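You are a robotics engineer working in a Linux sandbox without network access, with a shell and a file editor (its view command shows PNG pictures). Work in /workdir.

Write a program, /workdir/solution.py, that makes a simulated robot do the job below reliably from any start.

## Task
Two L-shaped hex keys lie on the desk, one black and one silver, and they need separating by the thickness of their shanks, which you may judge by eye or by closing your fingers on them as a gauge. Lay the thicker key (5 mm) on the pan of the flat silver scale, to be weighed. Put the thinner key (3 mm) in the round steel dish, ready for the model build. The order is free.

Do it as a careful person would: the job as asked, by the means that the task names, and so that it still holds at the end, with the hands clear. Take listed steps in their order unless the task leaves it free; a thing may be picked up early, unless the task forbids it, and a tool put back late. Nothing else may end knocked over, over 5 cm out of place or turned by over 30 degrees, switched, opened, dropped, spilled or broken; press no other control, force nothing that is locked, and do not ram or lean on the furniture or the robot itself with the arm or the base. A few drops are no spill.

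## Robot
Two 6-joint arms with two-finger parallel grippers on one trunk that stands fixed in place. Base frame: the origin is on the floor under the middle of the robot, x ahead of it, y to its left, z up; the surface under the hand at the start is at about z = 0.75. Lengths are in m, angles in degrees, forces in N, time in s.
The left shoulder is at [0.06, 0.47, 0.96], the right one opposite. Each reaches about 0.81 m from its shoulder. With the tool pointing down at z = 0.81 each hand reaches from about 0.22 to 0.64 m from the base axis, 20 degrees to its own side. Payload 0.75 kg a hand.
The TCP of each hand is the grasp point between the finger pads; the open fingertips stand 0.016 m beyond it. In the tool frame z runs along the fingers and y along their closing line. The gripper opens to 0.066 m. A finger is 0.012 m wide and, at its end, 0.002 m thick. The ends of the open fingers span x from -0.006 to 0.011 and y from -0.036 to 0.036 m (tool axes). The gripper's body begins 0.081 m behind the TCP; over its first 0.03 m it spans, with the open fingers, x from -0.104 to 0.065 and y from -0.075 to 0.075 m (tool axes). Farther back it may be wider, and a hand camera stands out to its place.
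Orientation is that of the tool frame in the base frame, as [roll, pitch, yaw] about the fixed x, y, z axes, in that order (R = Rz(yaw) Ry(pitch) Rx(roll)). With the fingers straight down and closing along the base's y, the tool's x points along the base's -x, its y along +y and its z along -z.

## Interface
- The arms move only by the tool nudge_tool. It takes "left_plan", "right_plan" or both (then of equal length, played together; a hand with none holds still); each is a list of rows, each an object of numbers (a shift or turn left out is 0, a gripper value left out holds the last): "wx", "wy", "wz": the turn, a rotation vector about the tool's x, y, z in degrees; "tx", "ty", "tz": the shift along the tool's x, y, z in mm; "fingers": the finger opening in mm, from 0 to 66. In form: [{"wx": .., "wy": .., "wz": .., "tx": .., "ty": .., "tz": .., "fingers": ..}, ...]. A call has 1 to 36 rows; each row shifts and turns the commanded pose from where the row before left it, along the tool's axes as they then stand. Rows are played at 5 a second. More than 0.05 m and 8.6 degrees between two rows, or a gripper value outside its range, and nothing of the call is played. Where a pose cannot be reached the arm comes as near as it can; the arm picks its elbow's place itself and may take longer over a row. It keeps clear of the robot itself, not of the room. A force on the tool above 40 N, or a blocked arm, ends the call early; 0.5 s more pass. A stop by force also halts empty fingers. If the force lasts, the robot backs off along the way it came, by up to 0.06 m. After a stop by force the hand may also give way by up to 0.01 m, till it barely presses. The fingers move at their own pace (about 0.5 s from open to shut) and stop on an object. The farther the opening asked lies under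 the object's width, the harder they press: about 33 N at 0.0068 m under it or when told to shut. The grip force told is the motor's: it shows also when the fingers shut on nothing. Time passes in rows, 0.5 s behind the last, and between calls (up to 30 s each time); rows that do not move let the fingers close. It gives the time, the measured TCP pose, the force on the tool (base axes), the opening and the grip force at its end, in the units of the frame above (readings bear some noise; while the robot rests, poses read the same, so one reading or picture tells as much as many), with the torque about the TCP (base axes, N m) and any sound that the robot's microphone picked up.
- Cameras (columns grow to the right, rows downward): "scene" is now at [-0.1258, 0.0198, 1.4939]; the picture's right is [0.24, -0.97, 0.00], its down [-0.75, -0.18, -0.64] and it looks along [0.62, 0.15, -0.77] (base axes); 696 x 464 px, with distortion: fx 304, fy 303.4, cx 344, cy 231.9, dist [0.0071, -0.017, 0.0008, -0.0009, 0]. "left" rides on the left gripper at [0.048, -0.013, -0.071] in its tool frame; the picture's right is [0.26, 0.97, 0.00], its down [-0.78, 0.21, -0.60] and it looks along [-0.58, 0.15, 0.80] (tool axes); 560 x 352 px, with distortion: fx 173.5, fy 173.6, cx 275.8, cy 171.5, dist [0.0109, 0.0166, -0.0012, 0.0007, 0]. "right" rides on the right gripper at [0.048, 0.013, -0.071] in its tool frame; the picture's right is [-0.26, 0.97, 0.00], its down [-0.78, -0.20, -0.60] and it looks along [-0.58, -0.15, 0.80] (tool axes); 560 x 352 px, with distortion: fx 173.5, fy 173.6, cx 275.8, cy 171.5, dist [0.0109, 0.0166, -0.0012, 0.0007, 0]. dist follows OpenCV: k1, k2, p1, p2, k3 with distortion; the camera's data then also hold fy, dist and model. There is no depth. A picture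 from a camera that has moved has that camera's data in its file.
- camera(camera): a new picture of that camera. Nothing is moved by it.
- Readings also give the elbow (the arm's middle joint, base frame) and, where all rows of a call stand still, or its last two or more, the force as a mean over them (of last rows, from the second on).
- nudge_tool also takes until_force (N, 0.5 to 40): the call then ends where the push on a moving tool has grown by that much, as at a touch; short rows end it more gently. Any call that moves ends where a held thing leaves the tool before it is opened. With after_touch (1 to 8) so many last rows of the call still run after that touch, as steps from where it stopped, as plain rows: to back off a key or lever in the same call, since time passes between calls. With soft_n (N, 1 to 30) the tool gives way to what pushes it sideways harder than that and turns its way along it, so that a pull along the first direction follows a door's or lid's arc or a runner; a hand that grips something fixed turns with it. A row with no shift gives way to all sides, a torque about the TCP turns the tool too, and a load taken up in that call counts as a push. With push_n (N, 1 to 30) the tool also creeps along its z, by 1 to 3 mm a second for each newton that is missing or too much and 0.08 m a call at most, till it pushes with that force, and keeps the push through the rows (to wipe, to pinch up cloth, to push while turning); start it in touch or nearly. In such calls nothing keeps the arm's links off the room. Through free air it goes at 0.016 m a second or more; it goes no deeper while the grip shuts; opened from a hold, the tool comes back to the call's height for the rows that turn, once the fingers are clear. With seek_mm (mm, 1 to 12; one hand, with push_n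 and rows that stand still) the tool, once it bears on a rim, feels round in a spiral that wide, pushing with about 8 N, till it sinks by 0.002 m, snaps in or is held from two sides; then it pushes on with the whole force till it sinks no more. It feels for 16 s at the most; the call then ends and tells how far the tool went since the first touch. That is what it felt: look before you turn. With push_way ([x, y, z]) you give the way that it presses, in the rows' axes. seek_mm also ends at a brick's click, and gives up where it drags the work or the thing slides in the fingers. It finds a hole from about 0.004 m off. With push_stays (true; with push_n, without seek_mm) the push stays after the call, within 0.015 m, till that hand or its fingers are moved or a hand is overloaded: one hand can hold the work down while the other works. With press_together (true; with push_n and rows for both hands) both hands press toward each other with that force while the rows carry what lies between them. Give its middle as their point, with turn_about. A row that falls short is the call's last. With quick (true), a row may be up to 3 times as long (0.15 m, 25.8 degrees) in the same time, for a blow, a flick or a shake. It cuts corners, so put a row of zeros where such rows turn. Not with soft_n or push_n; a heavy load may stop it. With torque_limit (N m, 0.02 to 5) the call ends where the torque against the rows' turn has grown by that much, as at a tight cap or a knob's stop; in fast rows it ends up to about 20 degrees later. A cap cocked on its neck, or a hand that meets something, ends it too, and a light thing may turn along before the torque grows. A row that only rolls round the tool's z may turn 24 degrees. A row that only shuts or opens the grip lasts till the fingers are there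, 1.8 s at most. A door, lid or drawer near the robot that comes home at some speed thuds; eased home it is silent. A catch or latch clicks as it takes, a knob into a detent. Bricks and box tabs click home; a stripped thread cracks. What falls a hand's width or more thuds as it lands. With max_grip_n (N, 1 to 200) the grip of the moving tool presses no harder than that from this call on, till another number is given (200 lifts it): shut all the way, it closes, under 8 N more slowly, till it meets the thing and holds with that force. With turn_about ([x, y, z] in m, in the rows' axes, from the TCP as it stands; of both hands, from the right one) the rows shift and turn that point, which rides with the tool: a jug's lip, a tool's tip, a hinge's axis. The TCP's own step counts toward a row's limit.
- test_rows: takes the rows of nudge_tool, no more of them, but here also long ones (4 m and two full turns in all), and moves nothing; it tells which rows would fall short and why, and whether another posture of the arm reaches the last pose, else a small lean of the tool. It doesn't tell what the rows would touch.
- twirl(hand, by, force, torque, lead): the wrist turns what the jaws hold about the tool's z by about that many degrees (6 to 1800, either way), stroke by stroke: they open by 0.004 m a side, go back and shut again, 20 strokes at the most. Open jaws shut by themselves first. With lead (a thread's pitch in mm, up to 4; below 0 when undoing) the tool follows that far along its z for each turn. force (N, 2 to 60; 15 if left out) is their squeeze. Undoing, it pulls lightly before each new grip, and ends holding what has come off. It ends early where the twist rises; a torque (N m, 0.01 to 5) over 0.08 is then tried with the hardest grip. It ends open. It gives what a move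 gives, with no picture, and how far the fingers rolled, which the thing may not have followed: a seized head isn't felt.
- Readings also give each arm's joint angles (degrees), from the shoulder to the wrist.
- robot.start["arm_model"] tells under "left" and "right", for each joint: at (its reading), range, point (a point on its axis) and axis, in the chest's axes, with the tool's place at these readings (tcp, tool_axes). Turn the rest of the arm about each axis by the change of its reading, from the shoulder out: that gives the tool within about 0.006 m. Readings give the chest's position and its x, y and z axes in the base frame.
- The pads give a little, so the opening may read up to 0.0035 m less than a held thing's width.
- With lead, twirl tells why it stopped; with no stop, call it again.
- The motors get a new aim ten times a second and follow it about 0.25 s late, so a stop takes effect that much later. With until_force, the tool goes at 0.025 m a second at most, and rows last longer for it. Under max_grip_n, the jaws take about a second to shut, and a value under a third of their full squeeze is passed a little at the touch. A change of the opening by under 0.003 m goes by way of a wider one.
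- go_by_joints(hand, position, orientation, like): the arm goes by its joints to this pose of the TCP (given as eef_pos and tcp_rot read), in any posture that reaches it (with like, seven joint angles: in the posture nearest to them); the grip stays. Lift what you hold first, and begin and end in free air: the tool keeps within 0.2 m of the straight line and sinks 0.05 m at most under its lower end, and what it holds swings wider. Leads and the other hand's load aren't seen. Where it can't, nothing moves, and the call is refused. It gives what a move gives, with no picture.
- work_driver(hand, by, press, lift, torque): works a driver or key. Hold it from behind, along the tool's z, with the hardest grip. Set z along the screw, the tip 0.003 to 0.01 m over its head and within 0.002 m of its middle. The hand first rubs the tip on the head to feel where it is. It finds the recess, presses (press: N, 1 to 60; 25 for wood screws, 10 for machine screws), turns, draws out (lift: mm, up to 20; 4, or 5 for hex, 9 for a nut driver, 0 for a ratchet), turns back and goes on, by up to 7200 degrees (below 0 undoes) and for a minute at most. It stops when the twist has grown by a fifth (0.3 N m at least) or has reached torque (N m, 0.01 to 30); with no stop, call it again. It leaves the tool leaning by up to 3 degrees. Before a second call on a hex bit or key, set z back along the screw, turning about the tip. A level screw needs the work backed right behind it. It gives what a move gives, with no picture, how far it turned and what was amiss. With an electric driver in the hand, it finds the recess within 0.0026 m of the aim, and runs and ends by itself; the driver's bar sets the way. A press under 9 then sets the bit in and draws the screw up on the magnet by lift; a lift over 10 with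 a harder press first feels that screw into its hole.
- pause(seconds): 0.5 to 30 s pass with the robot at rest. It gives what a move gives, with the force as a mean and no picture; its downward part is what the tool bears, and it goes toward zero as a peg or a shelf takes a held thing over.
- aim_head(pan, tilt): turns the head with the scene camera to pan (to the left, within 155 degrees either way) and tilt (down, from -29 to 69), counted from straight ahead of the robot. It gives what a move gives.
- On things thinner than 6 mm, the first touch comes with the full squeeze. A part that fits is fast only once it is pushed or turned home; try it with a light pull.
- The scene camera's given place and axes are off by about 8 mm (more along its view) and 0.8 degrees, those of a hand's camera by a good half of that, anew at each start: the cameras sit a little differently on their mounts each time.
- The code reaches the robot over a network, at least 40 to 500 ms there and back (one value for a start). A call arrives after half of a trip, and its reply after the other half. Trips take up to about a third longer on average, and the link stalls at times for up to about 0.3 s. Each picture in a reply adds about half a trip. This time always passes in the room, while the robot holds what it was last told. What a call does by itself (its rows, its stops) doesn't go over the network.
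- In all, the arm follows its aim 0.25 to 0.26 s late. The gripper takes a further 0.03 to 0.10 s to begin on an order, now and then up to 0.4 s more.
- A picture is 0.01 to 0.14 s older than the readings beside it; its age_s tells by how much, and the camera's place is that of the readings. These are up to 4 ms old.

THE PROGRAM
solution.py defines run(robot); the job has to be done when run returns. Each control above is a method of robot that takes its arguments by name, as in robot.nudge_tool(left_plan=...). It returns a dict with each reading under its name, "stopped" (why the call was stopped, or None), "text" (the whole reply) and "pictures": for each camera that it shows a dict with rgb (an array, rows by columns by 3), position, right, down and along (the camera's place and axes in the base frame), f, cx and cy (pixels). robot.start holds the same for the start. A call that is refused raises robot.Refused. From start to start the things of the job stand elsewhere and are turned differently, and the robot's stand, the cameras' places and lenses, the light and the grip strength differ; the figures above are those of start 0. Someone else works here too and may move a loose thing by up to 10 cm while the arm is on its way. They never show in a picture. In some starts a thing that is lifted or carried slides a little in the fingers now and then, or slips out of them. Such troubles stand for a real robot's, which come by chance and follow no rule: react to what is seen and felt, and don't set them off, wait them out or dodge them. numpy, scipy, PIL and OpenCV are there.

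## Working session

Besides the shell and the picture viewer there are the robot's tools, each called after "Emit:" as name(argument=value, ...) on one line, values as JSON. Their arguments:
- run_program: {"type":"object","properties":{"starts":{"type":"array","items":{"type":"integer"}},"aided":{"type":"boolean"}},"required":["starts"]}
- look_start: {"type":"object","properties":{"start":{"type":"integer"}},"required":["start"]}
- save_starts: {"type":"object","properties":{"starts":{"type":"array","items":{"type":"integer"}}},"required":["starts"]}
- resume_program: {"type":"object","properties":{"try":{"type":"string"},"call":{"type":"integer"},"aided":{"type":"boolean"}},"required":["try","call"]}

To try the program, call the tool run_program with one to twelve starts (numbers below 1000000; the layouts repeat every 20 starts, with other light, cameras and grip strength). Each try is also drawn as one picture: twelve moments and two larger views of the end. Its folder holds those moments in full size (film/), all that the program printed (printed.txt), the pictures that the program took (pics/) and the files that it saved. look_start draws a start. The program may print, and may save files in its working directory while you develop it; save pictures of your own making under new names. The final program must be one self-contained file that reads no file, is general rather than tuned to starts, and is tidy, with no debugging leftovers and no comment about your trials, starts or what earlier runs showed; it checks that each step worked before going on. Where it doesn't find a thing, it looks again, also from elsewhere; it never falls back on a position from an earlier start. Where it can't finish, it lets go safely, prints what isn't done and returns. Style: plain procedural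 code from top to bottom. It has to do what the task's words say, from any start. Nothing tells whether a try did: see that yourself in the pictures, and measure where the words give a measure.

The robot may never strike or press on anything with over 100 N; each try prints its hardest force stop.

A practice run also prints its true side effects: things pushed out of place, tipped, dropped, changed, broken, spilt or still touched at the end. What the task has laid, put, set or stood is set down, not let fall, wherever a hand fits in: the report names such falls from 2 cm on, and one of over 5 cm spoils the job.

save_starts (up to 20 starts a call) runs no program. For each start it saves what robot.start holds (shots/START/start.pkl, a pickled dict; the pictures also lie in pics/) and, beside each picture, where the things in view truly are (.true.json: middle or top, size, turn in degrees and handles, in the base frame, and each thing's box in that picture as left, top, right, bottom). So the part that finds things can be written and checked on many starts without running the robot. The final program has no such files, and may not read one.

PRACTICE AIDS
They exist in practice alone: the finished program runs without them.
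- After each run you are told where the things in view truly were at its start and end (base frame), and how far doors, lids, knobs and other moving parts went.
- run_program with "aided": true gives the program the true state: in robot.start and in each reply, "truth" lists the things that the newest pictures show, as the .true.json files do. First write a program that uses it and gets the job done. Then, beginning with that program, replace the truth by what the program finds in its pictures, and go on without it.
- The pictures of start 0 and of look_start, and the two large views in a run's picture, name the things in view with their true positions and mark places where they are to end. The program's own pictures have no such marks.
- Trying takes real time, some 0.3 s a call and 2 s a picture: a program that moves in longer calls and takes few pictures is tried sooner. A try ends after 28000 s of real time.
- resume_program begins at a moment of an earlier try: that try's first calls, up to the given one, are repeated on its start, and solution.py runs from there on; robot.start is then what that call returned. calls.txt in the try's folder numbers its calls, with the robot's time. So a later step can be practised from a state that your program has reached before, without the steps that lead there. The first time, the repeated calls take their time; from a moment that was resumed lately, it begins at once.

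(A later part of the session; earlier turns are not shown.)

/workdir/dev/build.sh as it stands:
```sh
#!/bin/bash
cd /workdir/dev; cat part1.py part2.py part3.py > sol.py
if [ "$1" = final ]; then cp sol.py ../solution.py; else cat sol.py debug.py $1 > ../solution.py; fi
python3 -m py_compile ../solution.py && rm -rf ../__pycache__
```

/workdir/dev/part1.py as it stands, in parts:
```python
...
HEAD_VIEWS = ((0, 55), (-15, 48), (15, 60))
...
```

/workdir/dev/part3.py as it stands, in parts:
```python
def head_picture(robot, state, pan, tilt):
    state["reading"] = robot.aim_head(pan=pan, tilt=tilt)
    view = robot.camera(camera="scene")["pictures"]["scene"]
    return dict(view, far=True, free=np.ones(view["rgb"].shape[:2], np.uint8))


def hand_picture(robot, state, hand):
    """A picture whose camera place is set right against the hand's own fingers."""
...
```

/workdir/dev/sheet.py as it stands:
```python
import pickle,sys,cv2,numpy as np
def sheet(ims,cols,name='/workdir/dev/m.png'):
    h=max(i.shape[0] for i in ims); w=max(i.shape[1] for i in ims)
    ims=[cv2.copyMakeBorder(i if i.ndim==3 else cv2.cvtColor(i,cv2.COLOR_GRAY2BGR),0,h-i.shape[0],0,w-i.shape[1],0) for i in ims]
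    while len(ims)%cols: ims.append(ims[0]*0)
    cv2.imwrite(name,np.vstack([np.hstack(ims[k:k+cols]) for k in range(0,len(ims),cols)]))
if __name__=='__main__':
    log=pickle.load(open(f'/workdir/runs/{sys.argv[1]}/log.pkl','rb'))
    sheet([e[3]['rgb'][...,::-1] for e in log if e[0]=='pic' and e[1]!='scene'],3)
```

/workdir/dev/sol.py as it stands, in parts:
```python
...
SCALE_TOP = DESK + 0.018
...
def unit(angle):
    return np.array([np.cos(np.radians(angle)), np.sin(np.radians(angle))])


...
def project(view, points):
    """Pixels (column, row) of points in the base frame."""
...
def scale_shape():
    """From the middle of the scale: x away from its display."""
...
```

```bash
cd /workdir/dev; for r in 006_start5 006_start2 006_start7; do echo == $r; python3 show.py $r 1; done
```

```text
== 006_start5
  pic0 deliver head | scale 0.41 (589,75) -0 s1.00
  pic1 deliver left [519.3 128.3 990.3 -36.3] | scale 0.28 (604,46) -2 s1.03
  pic1 deliver left [519.3 128.3 990.3 -36.3] | thick 0.83 (421,37) 49 s0.99 ; thin 0.72 (460,-257) -13 s0.99
  pic2 deliver left [413.   49.2 877.3 -49.8] | thick 0.84 (424,12) 48 s0.99 ; thin 0.39 (433,66) -50 s0.99
  pic3 line_up left [ 429.    19.9  796.2 -131.7] | thick 0.78 (386,-40) 47 s1.04 ; thin 0.40 (398,15) -52 s0.97
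deliver thick False t=17.6
  pic4 deliver head | dish 0.40 (472,-123) -126 s1.01
  pic5 deliver right [ 463.1 -132.7  889.6   39.6] | dish 0.52 (475,-126) -96 s1.00
  pic5 deliver right [ 463.1 -132.7  889.6   39.6] | thick 0.84 (377,-39) 48 s0.99 ; thin 0.71 (460,-256) -13 s0.99
  pic6 deliver right [ 450.4 -259.4  873.9   28.2] | thin 0.83 (465,-259) -14 s0.98
  pic7 line_up right [ 466.3 -260.   799.3  -13.3] | thin 0.83 (465,-260) -13 s0.98 ; thin 0.36 (489,-170) 15 s0.97
  pic8 line_up right [ 469.6 -261.2  767.5  -13. ] | thin 0.75 (465,-261) -13 s0.97 ; thin 0.34 (472,-173) -177 s0.98
  touch -0.4: 754.3/6 751.0/6 749.7/7 749.6/10 F [-4.8, -1.2, 13.6] pose [ 468.8 -262.   749.6  -12.9   -0.2    0. ]
 pick_up right True t=45.0 w=2.1
  carry z 34 36 36 36 True w=2.1
  pic9 lay right [ 478.5 -119.   785.8    9.3] | dish 0.54 (475,-127) 92 s0.99
  touch -1.2: 755.9/6 753.5/7 753.0/9 752.8/12 F [-15.5, -13.9, 11.0] pose [ 478.7 -118.4  752.8    9.7    0.1    0.2]
deliver thin False t=65.0
  pic10 deliver head | scale 0.40 (589,75) -0 s1.00
  pic11 deliver left [518.5 129.  987.  -36.4] | scale 0.25 (605,44) -2 s1.04
  pic11 deliver left [518.5 129.  987.  -36.4] | thick 0.85 (377,-39) 48 s0.99 ; thin 0.44 (287,425) -87 s1.01
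  pic12 deliver left [363.1 -12.8 869.  -57.7] | thick 0.84 (379,-67) 47 s1.01 ; thin 0.38 (390,-13) -52 s1.00
  pic13 line_up left [ 384.2  -61.4  802.2 -132.4] | thick 0.84 (375,-60) 46 s0.99 ; thick 0.49 (378,4) -52 s1.01
  pic14 line_up left [ 379.6  -55.5  767.7 -133.8] | thick 0.83 (373,-61) 46 s1.05 ; thin 0.50 (386,-5) -54 s1.00
  touch 3.9: 755.9/8 753.9/9 753.9/12 753.9/15 F [-15.1, 21.7, 12.2] pose [ 379.1  -53.8  753.9 -134.2   -2.3  -10.5]
 pick_up left True t=96.7 w=4.8
  carry z 41 39 44 42 46 46 True w=4.8
  touch 10.0: 779.4/10 777.8/11 777.8/14 778.0/17 F [-10.7, 6.6, 9.6] pose [603.6  54.4 778.   33.   24.4 -20.5]
deliver thick False t=120.7
  pic15 deliver head | dish 0.40 (472,-123) 171 s1.01
  pic16 deliver right [ 461.8 -132.3  891.9   39.6] | dish 0.52 (475,-126) 172 s1.00
  pic16 lies_on right [ 461.8 -132.3  891.9   39.6] | thin 0.28 (458,-121) -167 s0.99
deliver thin True t=129.9
  pic17 deliver head | scale 0.37 (589,74) 0 s1.00
  pic18 deliver left [519.6 127.1 988.4 -36.4] | scale 0.22 (605,44) -2 s1.04
  pic18 lies_on left [519.6 127.1 988.4 -36.4] | thick 0.75 (627,38) -151 s1.02 ; thick 0.39 (612,-21) 129 s0.96
deliver thick True t=138.1
== 006_start2
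  pic0 deliver head | scale 0.44 (544,125) 0 s1.01
  pic1 deliver left [491.5 162.4 993.8 -35.1] | scale 0.45 (550,120) -2 s1.00
  pic1 deliver left [491.5 162.4 993.8 -35.1] | thick 0.87 (349,249) 124 s0.98 ; thin 0.68 (399,-92) -69 s1.00
  pic2 deliver left [342.  255.9 877.4 -37. ] | thick 0.93 (354,242) 121 s0.97 ; thin 0.38 (306,267) 21 s0.98
  pic3 line_up left [352.4 247.8 803.8 -58.7] | thick 0.85 (408,260) 117 s0.99 ; thick 0.43 (483,191) -176 s1.01
deliver thick False t=16.1
  pic4 deliver head | dish 0.34 (531,-73) 8 s1.03
  pic5 deliver right [505.7 -96.1 888.8  39.6] | dish 0.52 (532,-84) 148 s0.99
  pic5 deliver right [505.7 -96.1 888.8  39.6] | thick 0.86 (429,285) 125 s0.99 ; thin 0.68 (399,-92) -69 s1.00
  pic6 deliver right [392.6 -99.1 872.   48.2] | thin 0.79 (401,-99) -67 s0.98
  pic7 line_up right [ 403.8 -101.8  803.2  112.9] | thin 0.74 (398,-97) -67 s0.96
  pic8 line_up right [ 399.5 -101.2  767.1  112.4] | thin 0.69 (396,-96) -67 s0.96 ; thin 0.31 (529,5) -153 s0.96
  touch -1.4: 750.5/7 748.7/8 748.6/11 748.6/14 F [-4.5, -5.0, 15.4] pose [ 398.6 -102.3  748.6  112.2   -0.1   -0.4]
 pick_up right True t=45.8 w=2.0
  carry z 36 34 38 37 36 True w=2.0
  pic9 lay right [520.9 -88.2 786.4 -20.2] | dish 0.54 (527,-80) 65 s0.96
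  touch -2.9: 753.0/9 751.6/11 751.3/14 751.1/16 F [-16.1, -12.9, 12.1] pose [520.6 -84.7 751.1 -20.7   4.3  11.7]
deliver thin False t=72.4
  pic10 deliver head | scale 0.44 (544,125) 1 s1.01
  pic11 deliver left [491.  162.5 990.4 -35.1] | scale 0.44 (550,120) -2 s1.00
  pic11 deliver left [491.  162.5 990.4 -35.1] | thick 0.85 (429,285) 126 s0.99 ; thin 0.46 (379,305) 29 s0.97
  pic12 deliver left [419.1 287.4 873.2 -26.7] | thick 0.93 (434,279) 122 s0.98 ; thick 0.42 (516,199) 174 s0.98
  pic13 line_up left [429.9 283.5 801.8 -57. ] | thick 0.93 (431,276) 122 s0.98 ; thin 0.38 (382,300) 24 s0.99
  pic14 line_up left [428.  281.1 769.5 -57.7] | thick 0.94 (430,275) 122 s0.99
  touch -1.0: 751.4/7 749.4/8 749.2/11 749.0/14 F [-2.9, 3.0, 23.5] pose [428.1 281.3 749.  -57.6  -0.3  -0.2]
 pick_up left True t=102.9 w=4.8
  carry z 35 35 33 34 35 True w=4.8
  touch -0.5: 769.6/8 768.4/10 767.6/12 767.5/15 F [-6.2, 3.4, 10.2] pose [557.4 125.2 767.5  25.2   5.5 -11.3]
deliver thick False t=126.3
  pic15 deliver head | dish 0.37 (532,-75) 65 s1.01
  pic16 deliver right [506.4 -97.3 888.4  39.5] | dish 0.52 (533,-84) -176 s0.99
  pic16 lies_on right [506.4 -97.3 888.4  39.5] | thin 0.30 (535,-93) 159 s0.99 ; thin 0.25 (502,-116) 147 s1.01
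deliver thin True t=135.9
  pic17 deliver head | scale 0.43 (544,125) 1 s1.01
  pic18 deliver left [491.  162.  991.7 -35.1] | scale 0.43 (550,119) -1 s1.00
  pic18 lies_on left [491.  162.  991.7 -35.1] | thick 0.89 (573,130) -155 s1.00
deliver thick True t=144.6
== 006_start7
  pic0 deliver head | scale 0.35 (600,82) 0 s1.00
  pic1 deliver left [523.8 138.5 987.8 -35.2] | scale 0.31 (600,87) -0 s1.00
  pic1 deliver left [523.8 138.5 987.8 -35.2] | thick 0.86 (383,14) 151 s0.99 ; thin 0.58 (392,-154) 39 s0.98
  pic2 deliver left [378.4  25.3 873.8 -54.5] | thick 0.88 (389,14) 149 s0.96
  pic3 line_up left [383.4  15.2 802.  -31.3] | thick 0.82 (396,54) 161 s0.98 ; thin 0.36 (343,41) 62 s0.99
deliver thick False t=18.0
  pic4 deliver head | dish 0.35 (545,-250) -71 s1.02
  pic5 deliver right [ 533.1 -256.2  888.2   24.1] | dish 0.44 (537,-267) 32 s0.99
  pic5 deliver right [ 533.1 -256.2  888.2   24.1] | thick 0.86 (406,113) -173 s1.00 ; thin 0.55 (391,-154) 42 s0.99
  pic6 deliver right [ 385.5 -161.6  875.4   43.6] | thin 0.76 (386,-174) 42 s0.97 ; thick 0.31 (520,-21) 174 s1.03
  pic7 line_up right [ 391.  -167.7  803.8   42.2] | thin 0.77 (387,-171) 42 s0.97 ; thin 0.30 (306,-99) -87 s0.99
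  pic8 line_up right [ 390.1 -169.1  766.4   42.2] | thin 0.72 (386,-170) 43 s0.94 ; thin 0.35 (431,-170) 144 s1.02
  touch -0.4: 752.3/7 749.7/8 749.6/10 749.6/13 F [-3.9, -4.8, 20.1] pose [ 389.4 -168.7  749.6   42.1   -0.1    0.1]
 pick_up right True t=47.9 w=2.0
  carry z 37 37 36 36 True w=2.0
  pic9 lay right [ 533.3 -255.   786.    33.2] | dish 0.44 (541,-264) 129 s1.02
  touch 0.1: 757.6/4 754.9/4 754.3/7 754.1/10 F [-11.9, -4.4, 10.2] pose [ 541.1 -253.9  754.1   33.1   -0.1    0.1]
deliver thin False t=69.1
  pic10 deliver head | scale 0.35 (600,81) 0 s1.01
  pic11 deliver left [522.3 138.3 989.1 -35.2] | scale 0.32 (600,96) -2 s0.99
  pic11 deliver left [522.3 138.3 989.1 -35.2] | thick 0.84 (405,113) -173 s0.99 ; thin 0.46 (363,78) 87 s0.99
  pic12 deliver left [400.3 120.6 871.7 -45.8] | thick 0.90 (408,113) -174 s0.96 ; thick 0.38 (370,108) -170 s1.03
  pic13 line_up left [403.2 110.7 807.    5.3] | thick 0.89 (403,108) -175 s0.98 ; thick 0.40 (491,101) -96 s1.00
  pic14 line_up left [396.5 106.8 769.3   5.5] | thick 0.88 (400,104) -175 s0.97
  touch -2.2: 750.4/8 747.9/8 747.9/11 747.8/14 F [-7.2, 8.0, 15.7] pose [395.7 105.6 747.8   5.6  -0.2  -0. ]
 pick_up left True t=100.3 w=4.7
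  carry z 35 33 34 33 32 True w=4.7
  touch -3.3: 768.5/5 765.7/5 764.7/7 764.7/10 F [-20.0, 13.3, 7.4] pose [598.9 104.8 764.7  45.9  16.2 -15.1]
deliver thick False t=126.0
  pic15 deliver head | dish 0.38 (546,-249) 126 s1.01
  pic16 deliver right [ 533.9 -254.4  887.6   24.1] | dish 0.44 (538,-267) -30 s0.99
  pic16 lies_on right [ 533.9 -254.4  887.6   24.1] | thin 0.33 (539,-256) 32 s1.02
deliver thin True t=135.8
  pic17 deliver head | scale 0.33 (601,82) -0 s0.99
  pic18 deliver left [523.3 139.  983.3 -35.2] | scale 0.27 (600,87) 0 s1.01
  pic18 lies_on left [523.3 139.  983.3 -35.2] | thick 0.72 (616,128) -134 s0.97 ; thick 0.36 (622,68) 144 s0.98
  pic18 deliver left [523.3 139.  983.3 -35.2] | thick 0.78 (634,125) -132 s1.02 ; thin 0.41 (658,479) -176 s0.99
  pic19 deliver left [587.2 151.3 860.6 -31. ] | thick 0.75 (616,111) -135 s1.02 ; thin 0.30 (608,57) 143 s1.00
deliver thick False t=147.7
  pic20 deliver head | scale 0.32 (601,82) -0 s1.00
  pic21 deliver left [523.8 138.  982.5 -35.1] | scale 0.28 (600,98) -0 s1.00
  pic21 lies_on left [523.8 138.  982.5 -35.1] | thick 0.77 (615,128) -133 s0.97 ; thick 0.37 (620,67) 143 s0.98
deliver thick True t=158.7
```

View /workdir/dev/m.png

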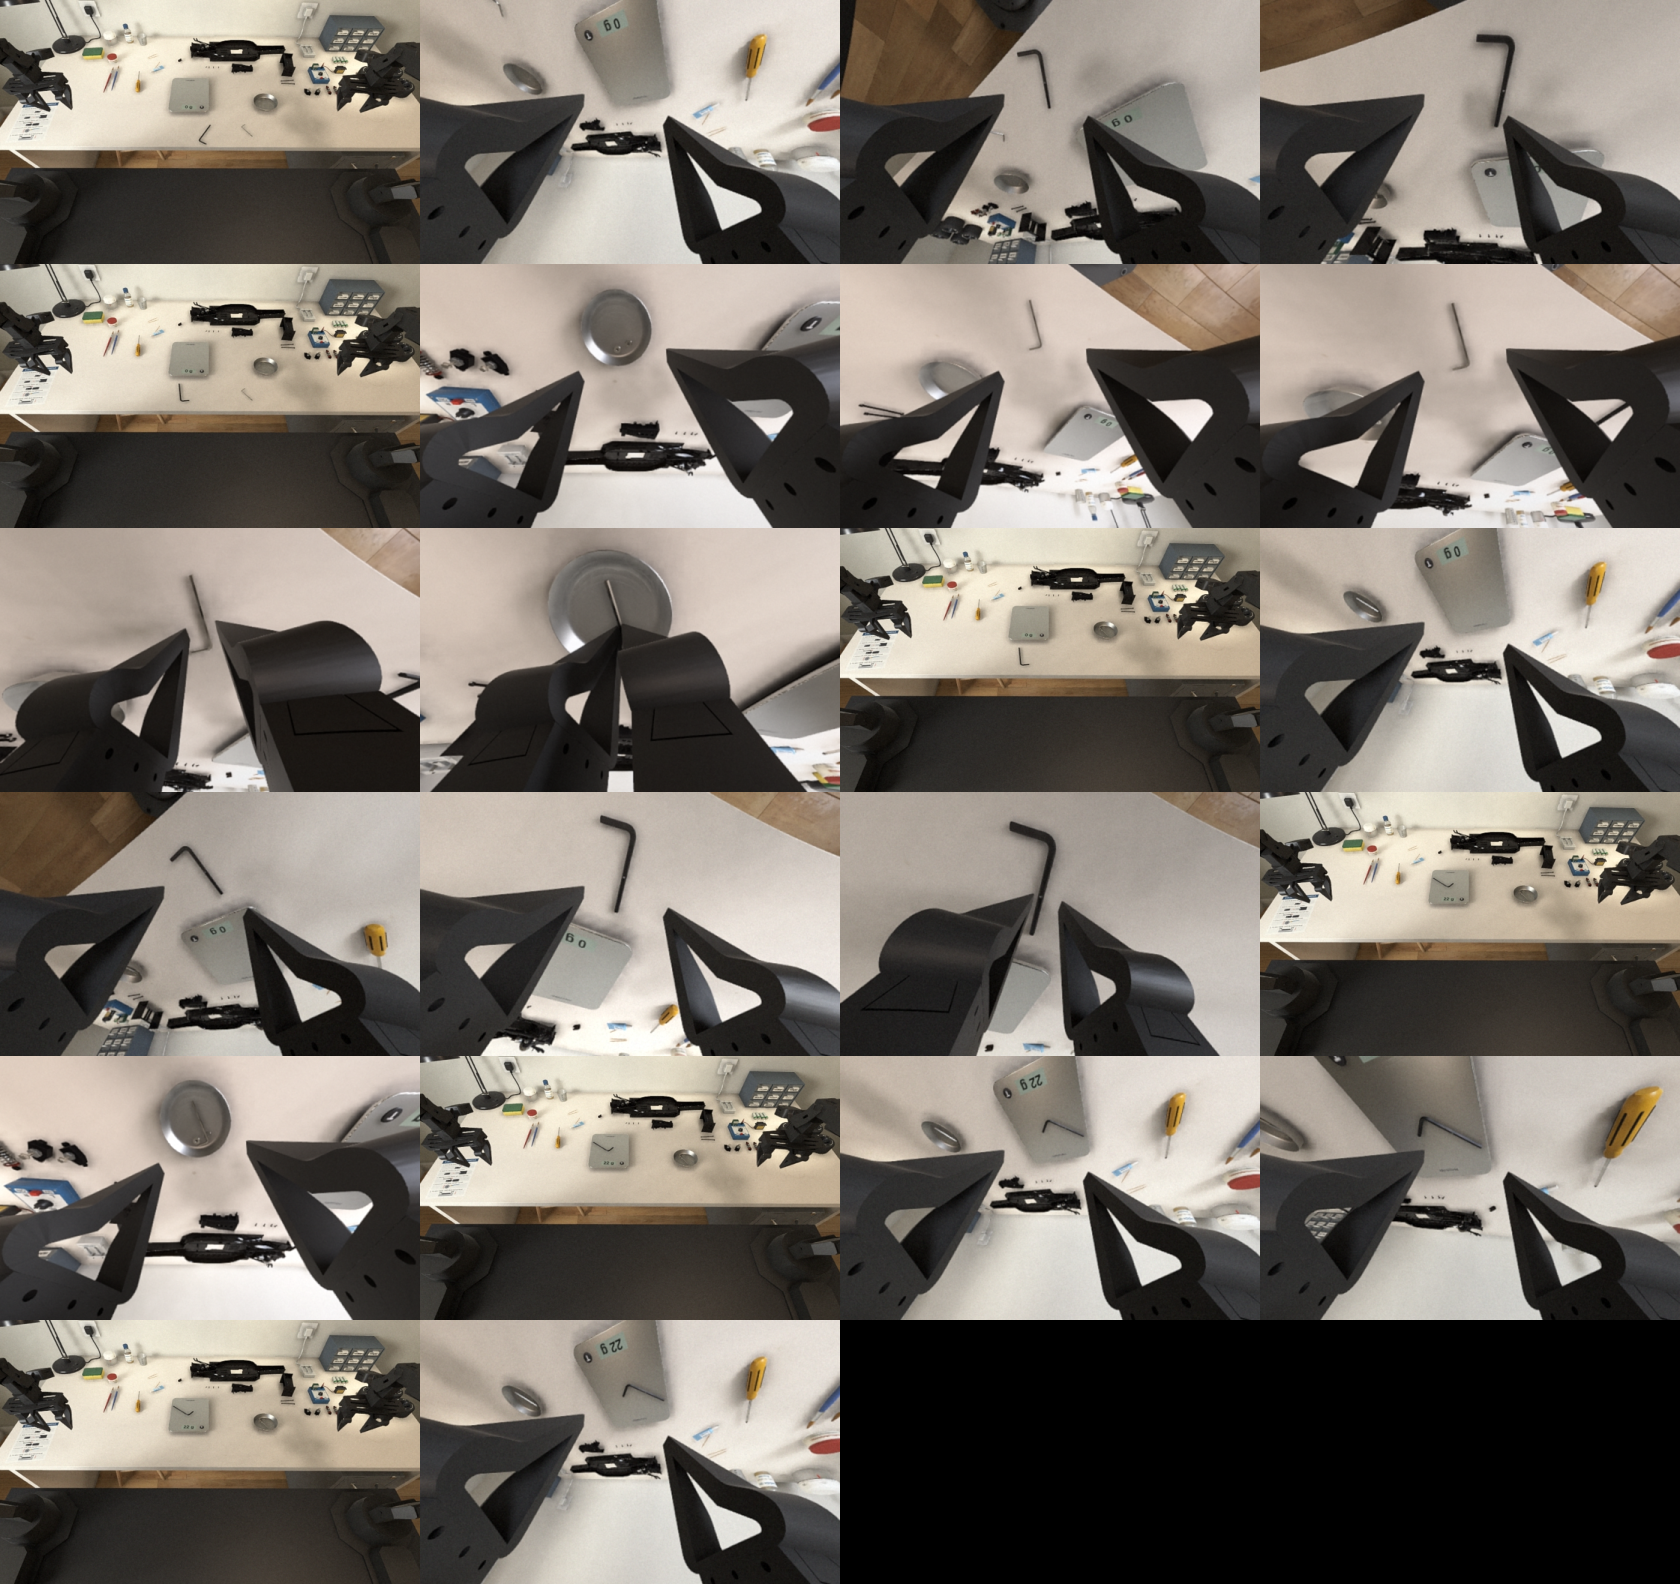

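```bash
cd /workdir/dev; cat > logs.py <<'E'
import pickle,glob,numpy as np,cv2
def finds(pat):
    """yields run, context, view, args, result, snapshot for each find call"""
    for d in sorted(glob.glob(f'/workdir/runs/{pat}')):
        try: log=pickle.load(open(d+'/log.pkl','rb'))
        except FileNotFoundError: continue
        stack=[]; n=-1
        for e in log:
            if e[0]=='in': stack.append(e[1]); continue
            stack.pop()
            if e[1] in('head_picture','hand_picture'): view=e[3]; snap=e[4]; n+=1
            if e[1]=='find': yield d.split('/')[-1],n,stack[-1] if stack else '',view,e[2],e[3],snap
E
python3 - <<'E'
import sys; sys.path.insert(0,'/workdir/dev')
from sol import *
from logs import finds
from sheet import sheet
ims=[]
for run,n,ctx,view,args,out,snap in finds('006_*'):
    if args[0]==('scale',) and n in(0,1,11,18):
        t=out[0]; st=0.0008
        xs=np.arange(-.15,.15,st); ys=np.arange(-.125,.125,st); X,Y=np.meshgrid(xs,ys)
        P=t['at']+X[...,None]*unit(t['yaw'])+Y[...,None]*unit(t['yaw']+90)
        im=cv2.remap(view['rgb'],project(view,np.dstack([P,X*0+SCALE_TOP])),None,cv2.INTER_CUBIC)[...,::-1].copy()
        for x,y,a,w in scale_shape(): cv2.circle(im,(int((x*t['size']+.15)/st),int((y*t['size']+.125)/st)),1,(0,0,255) if w>0 else (255,0,0),-1)
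        ims.append(im)
sheet(ims,4)
E
```

```text
(no output)
```

View /workdir/dev/m.png

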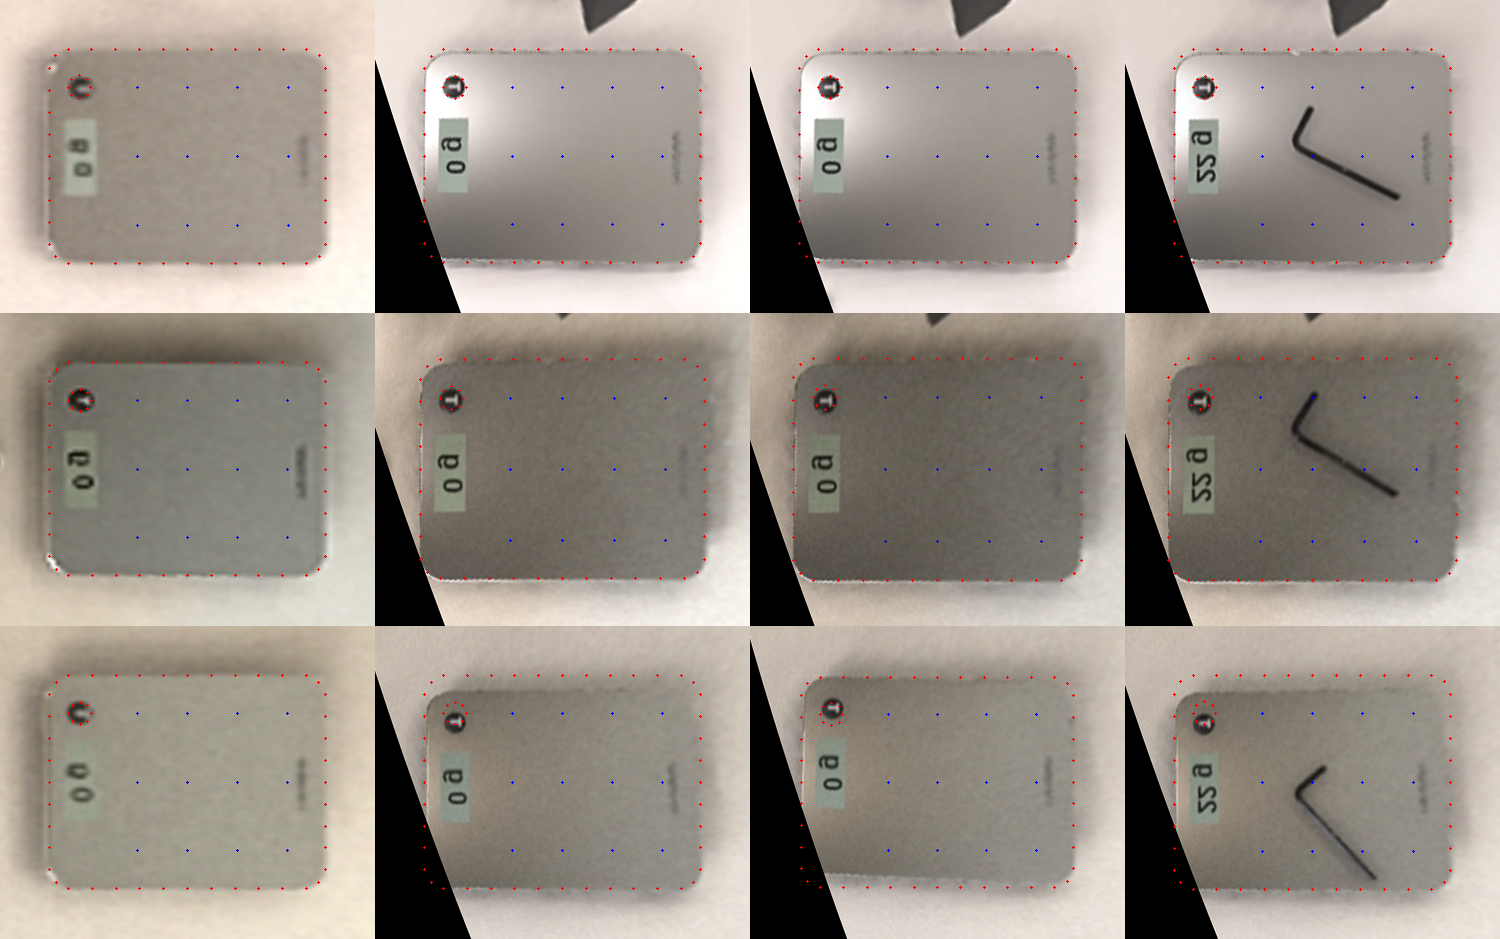

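```bash
cd /workdir/dev; cat > extra.py <<'E'
_set_down = set_down
def set_down(robot, state, hand, pose):
    if abs(pose[2] - SCALE_TOP) < 0.001:
        hand_picture(robot, state, hand); head_picture(robot, state, *HEAD_VIEWS[0])
    return _set_down(robot, state, hand, pose)
E
./build.sh extra.py; python3 t_find.py scene
```

```text
0 thick 0.81/0.00 (13,1,-0,1.01) | thin 0.45/0.45 (15,-1,2,0.97) | dish 0.33/0.00 (17,-4,0,1.04) | scale 0.35/0.00 (16,3,0,1.02) 0.5 0.8
1 thick 0.74/0.48 (3,-0,-0,0.99) | thin 0.69/0.43 (0,1,2,0.99) | dish 0.36/0.00 (-2,1,0,1.01) | scale 0.45/0.00 (-1,-2,-0,0.99) 0.4 0.6
2 thick 0.87/0.43 (0,5,2,0.99) | thin 0.68/0.46 (5,2,3,1.00) | dish 0.36/0.00 (5,5,0,1.03) | scale 0.44/0.00 (4,5,1,1.01) 0.4 0.8
2 thick 0.86/0.49 (-2,3,2,0.99) | thin 0.71/0.46 (4,2,3,1.01) | dish 0.33/0.00 (3,3,0,1.02) | scale 0.42/0.00 (2,4,1,1.00) 0.4 0.8
3 thick 0.87/0.55 (-18,-5,-0,0.99) | thin 0.72/0.47 (-17,-4,1,0.98) | dish 0.33/0.00 (-20,-3,0,1.00) | scale 0.41/0.00 (-23,-5,0,0.97) 0.5 0.6
3 thick 0.86/0.42 (-20,-2,-1,0.98) | thin 0.73/0.45 (-20,-1,1,0.98) | dish 0.34/0.00 (-24,-0,0,1.00) | scale 0.37/0.00 (-26,-2,0,0.98) 0.5 0.7
4 thick 0.85/0.45 (8,9,-1,0.99) | thin 0.67/0.48 (9,8,1,1.00) | dish 0.33/0.00 (11,8,0,1.01) | scale 0.45/0.00 (11,9,0,1.00) 0.4 0.6
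4 thick 0.87/0.42 (8,7,-0,0.99) | thin 0.66/0.43 (10,6,1,0.99) | dish 0.34/0.00 (12,6,0,1.01) | scale 0.43/0.00 (11,8,0,1.00) 0.4 0.6
5 thick 0.85/0.41 (-2,5,0,1.00) | thin 0.72/0.43 (-4,2,2,0.99) | dish 0.37/0.00 (-3,3,0,1.01) | scale 0.41/0.00 (-3,4,0,1.00) 0.5 0.6
6 thick 0.83/0.42 (5,-4,-0,0.99) | thin 0.70/0.45 (4,-4,0,0.99) | dish 0.39/0.00 (4,-4,0,1.02) | scale 0.42/0.00 (6,-5,-0,0.99) 0.3 0.6
6 thick 0.87/0.42 (5,-5,-0,0.98) | thin 0.69/0.49 (3,-5,1,0.99) | dish 0.40/0.00 (4,-5,0,1.01) | scale 0.44/0.00 (5,-5,0,0.99) 0.4 0.5
7 thick 0.87/0.00 (7,10,0,1.00) | thin 0.61/0.47 (6,10,2,0.99) | dish 0.34/0.00 (5,9,0,1.02) | scale 0.36/0.00 (10,12,-0,1.01) 0.4 0.7
7 thick 0.87/0.00 (9,10,0,0.99) | thin 0.63/0.47 (9,10,1,1.00) | dish 0.36/0.00 (9,9,0,1.03) | scale 0.35/0.00 (13,12,-0,1.00) 0.4 0.6
8 thick 0.85/0.00 (-9,2,-0,0.99) | thin 0.59/0.43 (-8,0,3,0.98) | dish 0.31/0.00 (-8,1,0,1.02) | scale 0.33/0.00 (-8,2,0,1.00) 0.5 0.6
8 thick 0.85/0.40 (-10,4,0,0.98) | thin 0.40/0.43 (-6,1,1,0.99) | dish 0.34/0.00 (-9,2,0,1.01) | scale 0.31/0.00 (-9,4,-0,0.99) 0.4 0.7
9 thick 0.83/0.43 (-1,4,-0,0.99) | thin 0.63/0.41 (-2,5,1,1.00) | dish 0.42/0.00 (-3,5,0,1.01) | scale 0.47/0.00 (-2,4,0,0.98) 0.4 0.7
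9 thick 0.87/0.00 (-1,4,-0,0.99) | thin 0.66/0.47 (-1,5,1,0.99) | dish 0.41/0.00 (-3,5,0,1.02) | scale 0.44/0.00 (-3,4,0,0.98) 0.4 0.7
10 thick 0.82/0.00 (-11,5,-0,0.96) | thin 0.69/0.44 (-13,7,1,0.99) | dish 0.35/0.00 (-14,9,0,0.99) | scale 0.38/0.00 (-15,6,-0,0.98) 0.3 0.5
13 thick 0.87/0.42 (6,11,-1,1.00) | thin 0.62/0.42 (1,8,2,0.99) | dish 0.37/0.00 (2,6,0,1.02) | scale 0.43/0.00 (7,9,-1,1.01) 0.4 0.7
13 thick 0.85/0.41 (9,13,0,1.00) | thin 0.57/0.43 (4,9,2,0.99) | dish 0.37/0.00 (5,7,0,1.03) | scale 0.45/0.00 (10,11,-0,1.01) 0.4 0.5
16 thick 0.86/0.00 (-8,-0,0,0.99) | thin 0.69/0.54 (-11,2,2,0.98) | dish 0.36/0.00 (-11,2,0,1.00) | scale 0.45/0.00 (-13,-1,-0,0.98) 0.5 0.8
16 thick 0.82/0.42 (-8,1,-0,0.97) | thin 0.61/0.42 (-11,3,1,0.98) | dish 0.30/0.00 (-12,4,0,1.00) | scale 0.42/0.00 (-13,0,0,0.98) 0.5 0.5
18 thick 0.87/0.47 (-12,8,-0,1.00) | thin 0.61/0.46 (-10,3,2,1.01) | dish 0.36/0.00 (-8,-1,0,1.02) | scale 0.43/0.00 (-11,5,0,1.01) 0.4 0.6
18 thick 0.89/0.44 (-14,12,-1,1.01) | thin 0.70/0.48 (-13,7,2,1.02) | dish 0.41/0.00 (-13,6,0,1.03) | scale 0.36/0.00 (-13,9,-0,1.01) 0.4 0.5
```

Emit:
run_program(starts=[21,24,30,33,36,38], aided=true)

```text
start 21: the program ran to its end; ended at 218 s after 164 calls; force stops 3, the hardest at 42 N; side effects: none; picture: runs/007_start21/film.png
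truly, at the start (base frame, m): 5 mm black hex key middle [0.246, 0.159, 0.752], turned -133.0 degrees; parts scale pan top [0.508, 0.17, 0.768], turned -90.0 degrees; 3 mm silver hex key middle [0.392, -0.078, 0.751], turned 28.0 degrees; steel parts dish middle [0.494, -0.142, 0.76], turned -75.0 degrees; parts scale tare button middle [0.404, 0.115, 0.769], slid to -0.0 (shut 0.0, open 0.002); parts scale middle [0.49, 0.17, 0.759], turned -90.0 degrees; steel washer middle [0.484, -0.118, 0.755], turned -35.0 degrees; small screwdriver middle [0.586, 0.414, 0.758], turned 7.0 degrees; steel washer middle [0.505, -0.116, 0.755], turned -75.0 degrees; thread lock tube middle [0.679, 0.338, 0.756], turned 39.0 degrees
truly, at the end (base frame, m): 5 mm black hex key middle [0.503, 0.173, 0.77], turned -97.0 degrees; parts scale pan top [0.508, 0.17, 0.768], turned -90.0 degrees; 3 mm silver hex key middle [0.492, -0.141, 0.755], turned 30.0 degrees; steel parts dish middle [0.496, -0.141, 0.76], turned -75.0 degrees; hub carrier middle [0.517, -0.412, 0.766], turned -120.0 degrees; hub carrier middle [0.518, -0.364, 0.766], turned -70.0 degrees; model shock absorber middle [0.517, -0.465, 0.757], turned -90.0 degrees; model shock absorber middle [0.517, -0.5, 0.757], turned -90.0 degrees; shock absorber rod middle [0.542, -0.5, 0.757], slid to -0.0 (shut 0.0, open 0.011); small screwdriver middle [0.586, 0.414, 0.758], turned 7.0 degrees; tester knob middle [0.62, -0.445, 0.782], turned to 45.0 degrees (shut 0.0, open 135.0); drive shaft middle [0.578, -0.29, 0.753], turned -94.0 degrees; parts scale middle [0.49, 0.17, 0.759], turned -90.0 degrees; parts scale tare button middle [0.404, 0.115, 0.769], slid to -0.0 (shut 0.0, open 0.002); servo tester middle [0.631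, -0.445, 0.763], turned -90.0 degrees; drive shaft middle [0.6, -0.29, 0.753], turned -84.0 degrees
truly, parts that move: parts scale tare button slides from 0 (shut) to 2 (open) mm: -0 at the start, -0 to -0 on the way, -0 at the end; tester knob turns from 0 (shut) to 135 (open) degrees: 45 at the start, 45 to 45 on the way, 45 at the end; shock absorber rod slides from 0 (shut) to 11 (open) mm: -0 at the start, -0 to -0 on the way, -0 at the end; tester switch slides from 0 (shut) to 10 (open) mm: 0 at the start, 0 to 0 on the way, 0 at the end; right suspension arm turns from 0 (shut) to 22 (open) degrees: -0 at the start, -0 to -0 on the way, -0 at the end
The thick key is not where it was seen.
The fingers gauge 2.1 mm: this is the thin key.
The fingers gauge 4.8 mm: this is the thick key.
The key slipped from the fingers.
The fingers gauge 4.8 mm: this is the thick key.
The key slipped from the fingers.
The fingers gauge 4.8 mm: this is the thick key.
Done: the thick key to the scale.
Done: the thin key to the dish.

start 24: the program ran to its end; ended at 164 s after 105 calls; force stops 1, the hardest at 47 N; side effects: none; picture: runs/007_start24/film.png
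truly, at the start (base frame, m): 5 mm black hex key middle [0.302, 0.241, 0.752], turned -178.0 degrees; parts scale pan top [0.508, 0.17, 0.768], turned -90.0 degrees; 3 mm silver hex key middle [0.315, 0.003, 0.751], turned -129.0 degrees; steel parts dish middle [0.463, 0.006, 0.76], turned 170.0 degrees; parts scale tare button middle [0.404, 0.115, 0.769], slid to -0.0 (shut 0.0, open 0.002); parts scale middle [0.49, 0.17, 0.759], turned -90.0 degrees; steel washer middle [0.482, -0.016, 0.755], turned 170.0 degrees; steel washer middle [0.489, 0.005, 0.755], turned -150.0 degrees; small screwdriver middle [0.586, 0.414, 0.758], turned 7.0 degrees
truly, at the end (base frame, m): 5 mm black hex key middle [0.518, 0.165, 0.77], turned -168.0 degrees; parts scale pan top [0.508, 0.17, 0.768], turned -90.0 degrees; 3 mm silver hex key middle [0.258, 0.085, 0.751], turned -65.0 degrees; steel parts dish middle [0.463, 0.006, 0.76], turned 170.0 degrees; hub carrier middle [0.517, -0.412, 0.766], turned -120.0 degrees; model shock absorber middle [0.517, -0.465, 0.757], turned -90.0 degrees; hub carrier middle [0.518, -0.364, 0.766], turned -70.0 degrees; model shock absorber middle [0.517, -0.5, 0.757], turned -90.0 degrees; small screwdriver middle [0.586, 0.414, 0.758], turned 7.0 degrees; tester knob middle [0.62, -0.445, 0.782], turned to 45.0 degrees (shut 0.0, open 135.0); parts scale middle [0.49, 0.17, 0.759], turned -90.0 degrees; drive shaft middle [0.578, -0.29, 0.753], turned -94.0 degrees; parts scale tare button middle [0.404, 0.115, 0.769], slid to -0.0 (shut 0.0, open 0.002); servo tester middle [0.631, -0.445, 0.763], turned -90.0 degrees; drive shaft middle [0.6, -0.29, 0.753], turned -84.0 degrees; narrow model wheel middle [0.525, -0.685, 0.771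], turned -40.0 degrees
truly, parts that move: parts scale tare button slides from 0 (shut) to 2 (open) mm: -0 at the start, -0 to -0 on the way, -0 at the end; shock absorber rod slides from 0 (shut) to 11 (open) mm: -0 at the start, -0 to -0 on the way, -0 at the end; tester knob turns from 0 (shut) to 135 (open) degrees: 45 at the start, 45 to 45 on the way, 45 at the end; right suspension arm turns from 0 (shut) to 22 (open) degrees: -0 at the start, -0 to -0 on the way, -0 at the end
The thick key is not where it was seen.
The fingers gauge 2.0 mm: this is the thin key.
The fingers gauge 4.6 mm: this is the thick key.
Done: the thick key to the scale.
Done: the thin key to the dish.

start 30: the program ran to its end; ended at 800 s after 478 calls; force stops 0; side effects: none; picture: runs/007_start30/film.png
truly, at the start (base frame, m): 5 mm black hex key middle [0.326, -0.023, 0.752], turned -90.0 degrees; parts scale pan top [0.479, -0.239, 0.768], turned -135.0 degrees; 3 mm silver hex key middle [0.257, -0.279, 0.751], turned -51.0 degrees; steel parts dish middle [0.262, -0.432, 0.76], turned -179.0 degrees; steel washer middle [0.284, -0.45, 0.755], turned -180.0 degrees; steel washer middle [0.288, -0.429, 0.755], turned -139.0 degrees; parts scale tare button middle [0.367, -0.204, 0.769], slid to -0.0 (shut 0.0, open 0.002); gearbox cover middle [0.429, -0.544, 0.761], turned 131.0 degrees; parts scale middle [0.467, -0.226, 0.759], turned -135.0 degrees; drive shaft middle [0.204, -0.614, 0.753], turned -139.0 degrees; drive shaft middle [0.219, -0.629, 0.753], turned -129.0 degrees; model rear wing middle [0.276, -0.7, 0.781], turned -51.0 degrees; black screw middle [0.553, -0.436, 0.752], turned 131.0 degrees; small screwdriver middle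 [0.707, -0.121, 0.758], turned -38.0 degrees; model car chassis middle [0.546, -0.646, 0.766], turned 136.0 degrees; right suspension arm middle [0.644, -0.476, 0.779], turned to -0.0 degrees (shut 0.0, open 22.0)
truly, at the end (base frame, m): 5 mm black hex key middle [0.461, -0.218, 0.77], turned -109.0 degrees; parts scale pan top [0.479, -0.239, 0.768], turned -135.0 degrees; 3 mm silver hex key middle [0.257, -0.279, 0.751], turned -51.0 degrees; steel parts dish middle [0.262, -0.432, 0.76], turned -179.0 degrees; steel washer middle [0.288, -0.429, 0.755], turned -139.0 degrees; steel washer middle [0.284, -0.45, 0.755], turned -180.0 degrees; gearbox cover middle [0.429, -0.544, 0.761], turned 131.0 degrees; drive shaft middle [0.204, -0.614, 0.753], turned -139.0 degrees; parts scale tare button middle [0.367, -0.204, 0.769], slid to -0.0 (shut 0.0, open 0.002); drive shaft middle [0.219, -0.629, 0.753], turned -129.0 degrees; model rear wing middle [0.276, -0.7, 0.781], turned -51.0 degrees; parts scale middle [0.466, -0.226, 0.759], turned -135.0 degrees; black screw middle [0.553, -0.436, 0.752], turned 131.0 degrees; right suspension arm middle [0.644, -0.476, 0.779], turned to -0.0 degrees (shut 0.0, open 22.0); model car chassis middle [0.546, -0.646, 0.766], turned 136.0 degrees; nine volt battery middle [0.17, -0.776, 0.778], turned -135.0 degrees
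truly, parts that move: parts scale tare button slides from 0 (shut) to 2 (open) mm: -0 at the start, -0 to -0 on the way, -0 at the end; right suspension arm turns from 0 (shut) to 22 (open) degrees: -0 at the start, -0 to -0 on the way, -0 at the end; crown gear turns from 0 (shut) to 360 (open) degrees: -0 at the start, -0 to -0 on the way, -0 at the end; pinion shaft turns from 0 (shut) to 360 (open) degrees: -0 at the start, -0 to -0 on the way, -0 at the end; left suspension arm turns from 0 (shut) to 22 (open) degrees: -0 at the start, -0 to -0 on the way, -0 at the end; tester switch slides from 0 (shut) to 10 (open) mm: 0 at the start, 0 to 0 on the way, 0 at the end; tester knob turns from 0 (shut) to 135 (open) degrees: 45 at the start, 45 to 45 on the way, 45 at the end; shock absorber rod slides from 0 (shut) to 11 (open) mm: -0 at the start, -0 to -0 on the way, -0 at the end
The fingers gauge 4.6 mm: this is the thick key.
The thin key is not where it was seen.
The thin key is not where it was seen.
The thin key is not where it was seen.
The thin key is not where it was seen.
The thin key is not where it was seen.
The thin key is not where it was seen.
The thin key is not where it was seen.
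The thin key is not where it was seen.
Done: the thick key to the scale.
Not done: the thin key to the dish.

start 33: the program ran to its end; ended at 130 s after 99 calls; force stops 1, the hardest at 40 N; side effects: none; picture: runs/007_start33/film.png
truly, at the start (base frame, m): 5 mm black hex key middle [0.353, 0.201, 0.752], turned 6.0 degrees; parts scale pan top [0.558, 0.17, 0.768], turned -90.0 degrees; 3 mm silver hex key middle [0.425, -0.139, 0.751], turned -115.0 degrees; steel parts dish middle [0.601, -0.157, 0.76], turned 171.0 degrees; parts scale tare button middle [0.454, 0.115, 0.769], slid to -0.0 (shut 0.0, open 0.002); parts scale middle [0.54, 0.17, 0.759], turned -90.0 degrees; small screwdriver middle [0.636, 0.414, 0.758], turned 7.0 degrees; hub carrier middle [0.568, -0.364, 0.766], turned -70.0 degrees; drive shaft middle [0.628, -0.29, 0.753], turned -94.0 degrees
truly, at the end (base frame, m): 5 mm black hex key middle [0.568, 0.173, 0.77], turned -89.0 degrees; parts scale pan top [0.558, 0.17, 0.768], turned -90.0 degrees; 3 mm silver hex key middle [0.601, -0.156, 0.755], turned -57.0 degrees; steel parts dish middle [0.6, -0.158, 0.76], turned 171.0 degrees; hub carrier middle [0.567, -0.412, 0.766], turned -120.0 degrees; hub carrier middle [0.568, -0.364, 0.766], turned -70.0 degrees; model shock absorber middle [0.567, -0.465, 0.757], turned -90.0 degrees; model shock absorber middle [0.567, -0.5, 0.757], turned -90.0 degrees; small screwdriver middle [0.636, 0.414, 0.758], turned 7.0 degrees; parts scale tare button middle [0.454, 0.115, 0.769], slid to -0.0 (shut 0.0, open 0.002); parts scale middle [0.54, 0.17, 0.759], turned -90.0 degrees; tester knob middle [0.67, -0.445, 0.782], turned to 45.0 degrees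 (shut 0.0, open 135.0); drive shaft middle [0.628, -0.29, 0.753], turned -94.0 degrees; narrow model wheel middle [0.575, -0.685, 0.771], turned -40.0 degrees; servo tester middle [0.681, -0.445, 0.763], turned -90.0 degrees; drive shaft middle [0.65, -0.29, 0.753], turned -84.0 degrees
truly, parts that move: parts scale tare button slides from 0 (shut) to 2 (open) mm: -0 at the start, -0 to -0 on the way, -0 at the end; tester knob turns from 0 (shut) to 135 (open) degrees: 45 at the start, 45 to 45 on the way, 45 at the end; right suspension arm turns from 0 (shut) to 22 (open) degrees: -0 at the start, -0 to -0 on the way, -0 at the end; crown gear turns from 0 (shut) to 360 (open) degrees: -0 at the start, -0 to -0 on the way, -0 at the end; pinion shaft turns from 0 (shut) to 360 (open) degrees: -0 at the start, -0 to -0 on the way, -0 at the end
The fingers gauge 4.9 mm: this is the thick key.
The fingers gauge 1.9 mm: this is the thin key.
Done: the thick key to the scale.
Done: the thin key to the dish.

start 36: the program ran to its end; ended at 151 s after 100 calls; force stops 1, the hardest at 40 N; side effects: none; picture: runs/007_start36/film.png
truly, at the start (base frame, m): 5 mm black hex key middle [0.347, 0.173, 0.752], turned -108.0 degrees; parts scale pan top [0.608, 0.12, 0.768], turned -90.0 degrees; 3 mm silver hex key middle [0.489, -0.143, 0.751], turned 34.0 degrees; steel parts dish middle [0.542, -0.242, 0.76], turned 58.0 degrees; parts scale tare button middle [0.504, 0.065, 0.769], slid to -0.0 (shut 0.0, open 0.002); steel washer middle [0.515, -0.251, 0.755], turned 58.0 degrees; steel washer middle [0.531, -0.266, 0.755], turned 98.0 degrees; parts scale middle [0.59, 0.12, 0.759], turned -90.0 degrees
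truly, at the end (base frame, m): 5 mm black hex key middle [0.617, 0.128, 0.77], turned -116.0 degrees; parts scale pan top [0.608, 0.12, 0.768], turned -90.0 degrees; 3 mm silver hex key middle [0.548, -0.244, 0.756], turned 31.0 degrees; steel parts dish middle [0.544, -0.245, 0.76], turned 58.0 degrees; hub carrier middle [0.618, -0.414, 0.766], turned -70.0 degrees; hub carrier middle [0.617, -0.462, 0.766], turned -120.0 degrees; model shock absorber middle [0.617, -0.515, 0.757], turned -90.0 degrees; model shock absorber middle [0.616, -0.55, 0.757], turned -90.0 degrees; small screwdriver middle [0.686, 0.364, 0.758], turned 7.0 degrees; instruction sheet middle [0.435, 0.75, 0.75], its own corners [[0.323, 0.813, 0.75], [0.338, 0.665, 0.75], [0.547, 0.687, 0.75], [0.532, 0.834, 0.75]], 100% lying open
truly, parts that move: parts scale tare button slides from 0 (shut) to 2 (open) mm: -0 at the start, -0 to -0 on the way, -0 at the end; right suspension arm turns from 0 (shut) to 22 (open) degrees: -0 at the start, -0 to -0 on the way, -0 at the end; crown gear turns from 0 (shut) to 360 (open) degrees: -0 at the start, -0 to -0 on the way, -0 at the end; tester knob turns from 0 (shut) to 135 (open) degrees: 45 at the start, 45 to 45 on the way, 45 at the end; tester switch slides from 0 (shut) to 10 (open) mm: 0 at the start, 0 to 0 on the way, 0 at the end; shock absorber rod slides from 0 (shut) to 11 (open) mm: -0 at the start, -0 to -0 on the way, -0 at the end
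The fingers gauge 4.6 mm: this is the thick key.
The fingers gauge 1.9 mm: this is the thin key.
Done: the thick key to the scale.
Done: the thin key to the dish.

start 38: the program ran to its end; ended at 130 s after 98 calls; force stops 1, the hardest at 40 N; side effects: none; picture: runs/007_start38/film.png
truly, at the start (base frame, m): 5 mm black hex key middle [0.336, 0.211, 0.752], turned -136.0 degrees; parts scale pan top [0.558, 0.07, 0.768], turned -90.0 degrees; 3 mm silver hex key middle [0.464, -0.052, 0.751], turned -8.0 degrees; steel parts dish middle [0.542, -0.212, 0.76], turned -78.0 degrees; parts scale tare button middle [0.454, 0.015, 0.769], slid to -0.0 (shut 0.0, open 0.002); parts scale middle [0.54, 0.07, 0.759], turned -90.0 degrees; small screwdriver middle [0.635, 0.314, 0.758], turned 7.0 degrees
truly, at the end (base frame, m): 5 mm black hex key middle [0.558, 0.069, 0.77], turned -141.0 degrees; parts scale pan top [0.558, 0.07, 0.768], turned -90.0 degrees; 3 mm silver hex key middle [0.548, -0.215, 0.755], turned 6.0 degrees; steel parts dish middle [0.543, -0.212, 0.76], turned -78.0 degrees; hub carrier middle [0.568, -0.464, 0.766], turned -70.0 degrees; hub carrier middle [0.567, -0.512, 0.766], turned -120.0 degrees; instruction sheet middle [0.385, 0.7, 0.75], its own corners [[0.273, 0.763, 0.75], [0.288, 0.615, 0.75], [0.497, 0.637, 0.75], [0.482, 0.784, 0.75]], 100% lying open; model shock absorber middle [0.566, -0.565, 0.757], turned -90.0 degrees; small screwdriver middle [0.635, 0.314, 0.758], turned 7.0 degrees; model shock absorber middle [0.566, -0.6, 0.757], turned -90.0 degrees; drive shaft middle [0.628, -0.39, 0.753], turned -94.0 degrees; drive shaft middle [0.65, -0.39, 0.753], turned -84.0 degrees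; art brush middle [0.65, 0.458, 0.755], turned -1.0 degrees; tester knob middle [0.67, -0.545, 0.782], turned to 45.0 degrees (shut 0.0, open 135.0); art brush middle [0.665, 0.43, 0.755], turned 2.0 degrees
truly, parts that move: parts scale tare button slides from 0 (shut) to 2 (open) mm: -0 at the start, -0 to -0 on the way, -0 at the end; tester knob turns from 0 (shut) to 135 (open) degrees: 45 at the start, 45 to 45 on the way, 45 at the end; right suspension arm turns from 0 (shut) to 22 (open) degrees: -0 at the start, -0 to -0 on the way, -0 at the end; crown gear turns from 0 (shut) to 360 (open) degrees: -0 at the start, -0 to -0 on the way, -0 at the end; shock absorber rod slides from 0 (shut) to 11 (open) mm: -0 at the start, -0 to -0 on the way, -0 at the end; tester switch slides from 0 (shut) to 10 (open) mm: 0 at the start, 0 to 0 on the way, 0 at the end
The fingers gauge 4.8 mm: this is the thick key.
The fingers gauge 2.0 mm: this is the thin key.
Done: the thick key to the scale.
Done: the thin key to the dish.
```

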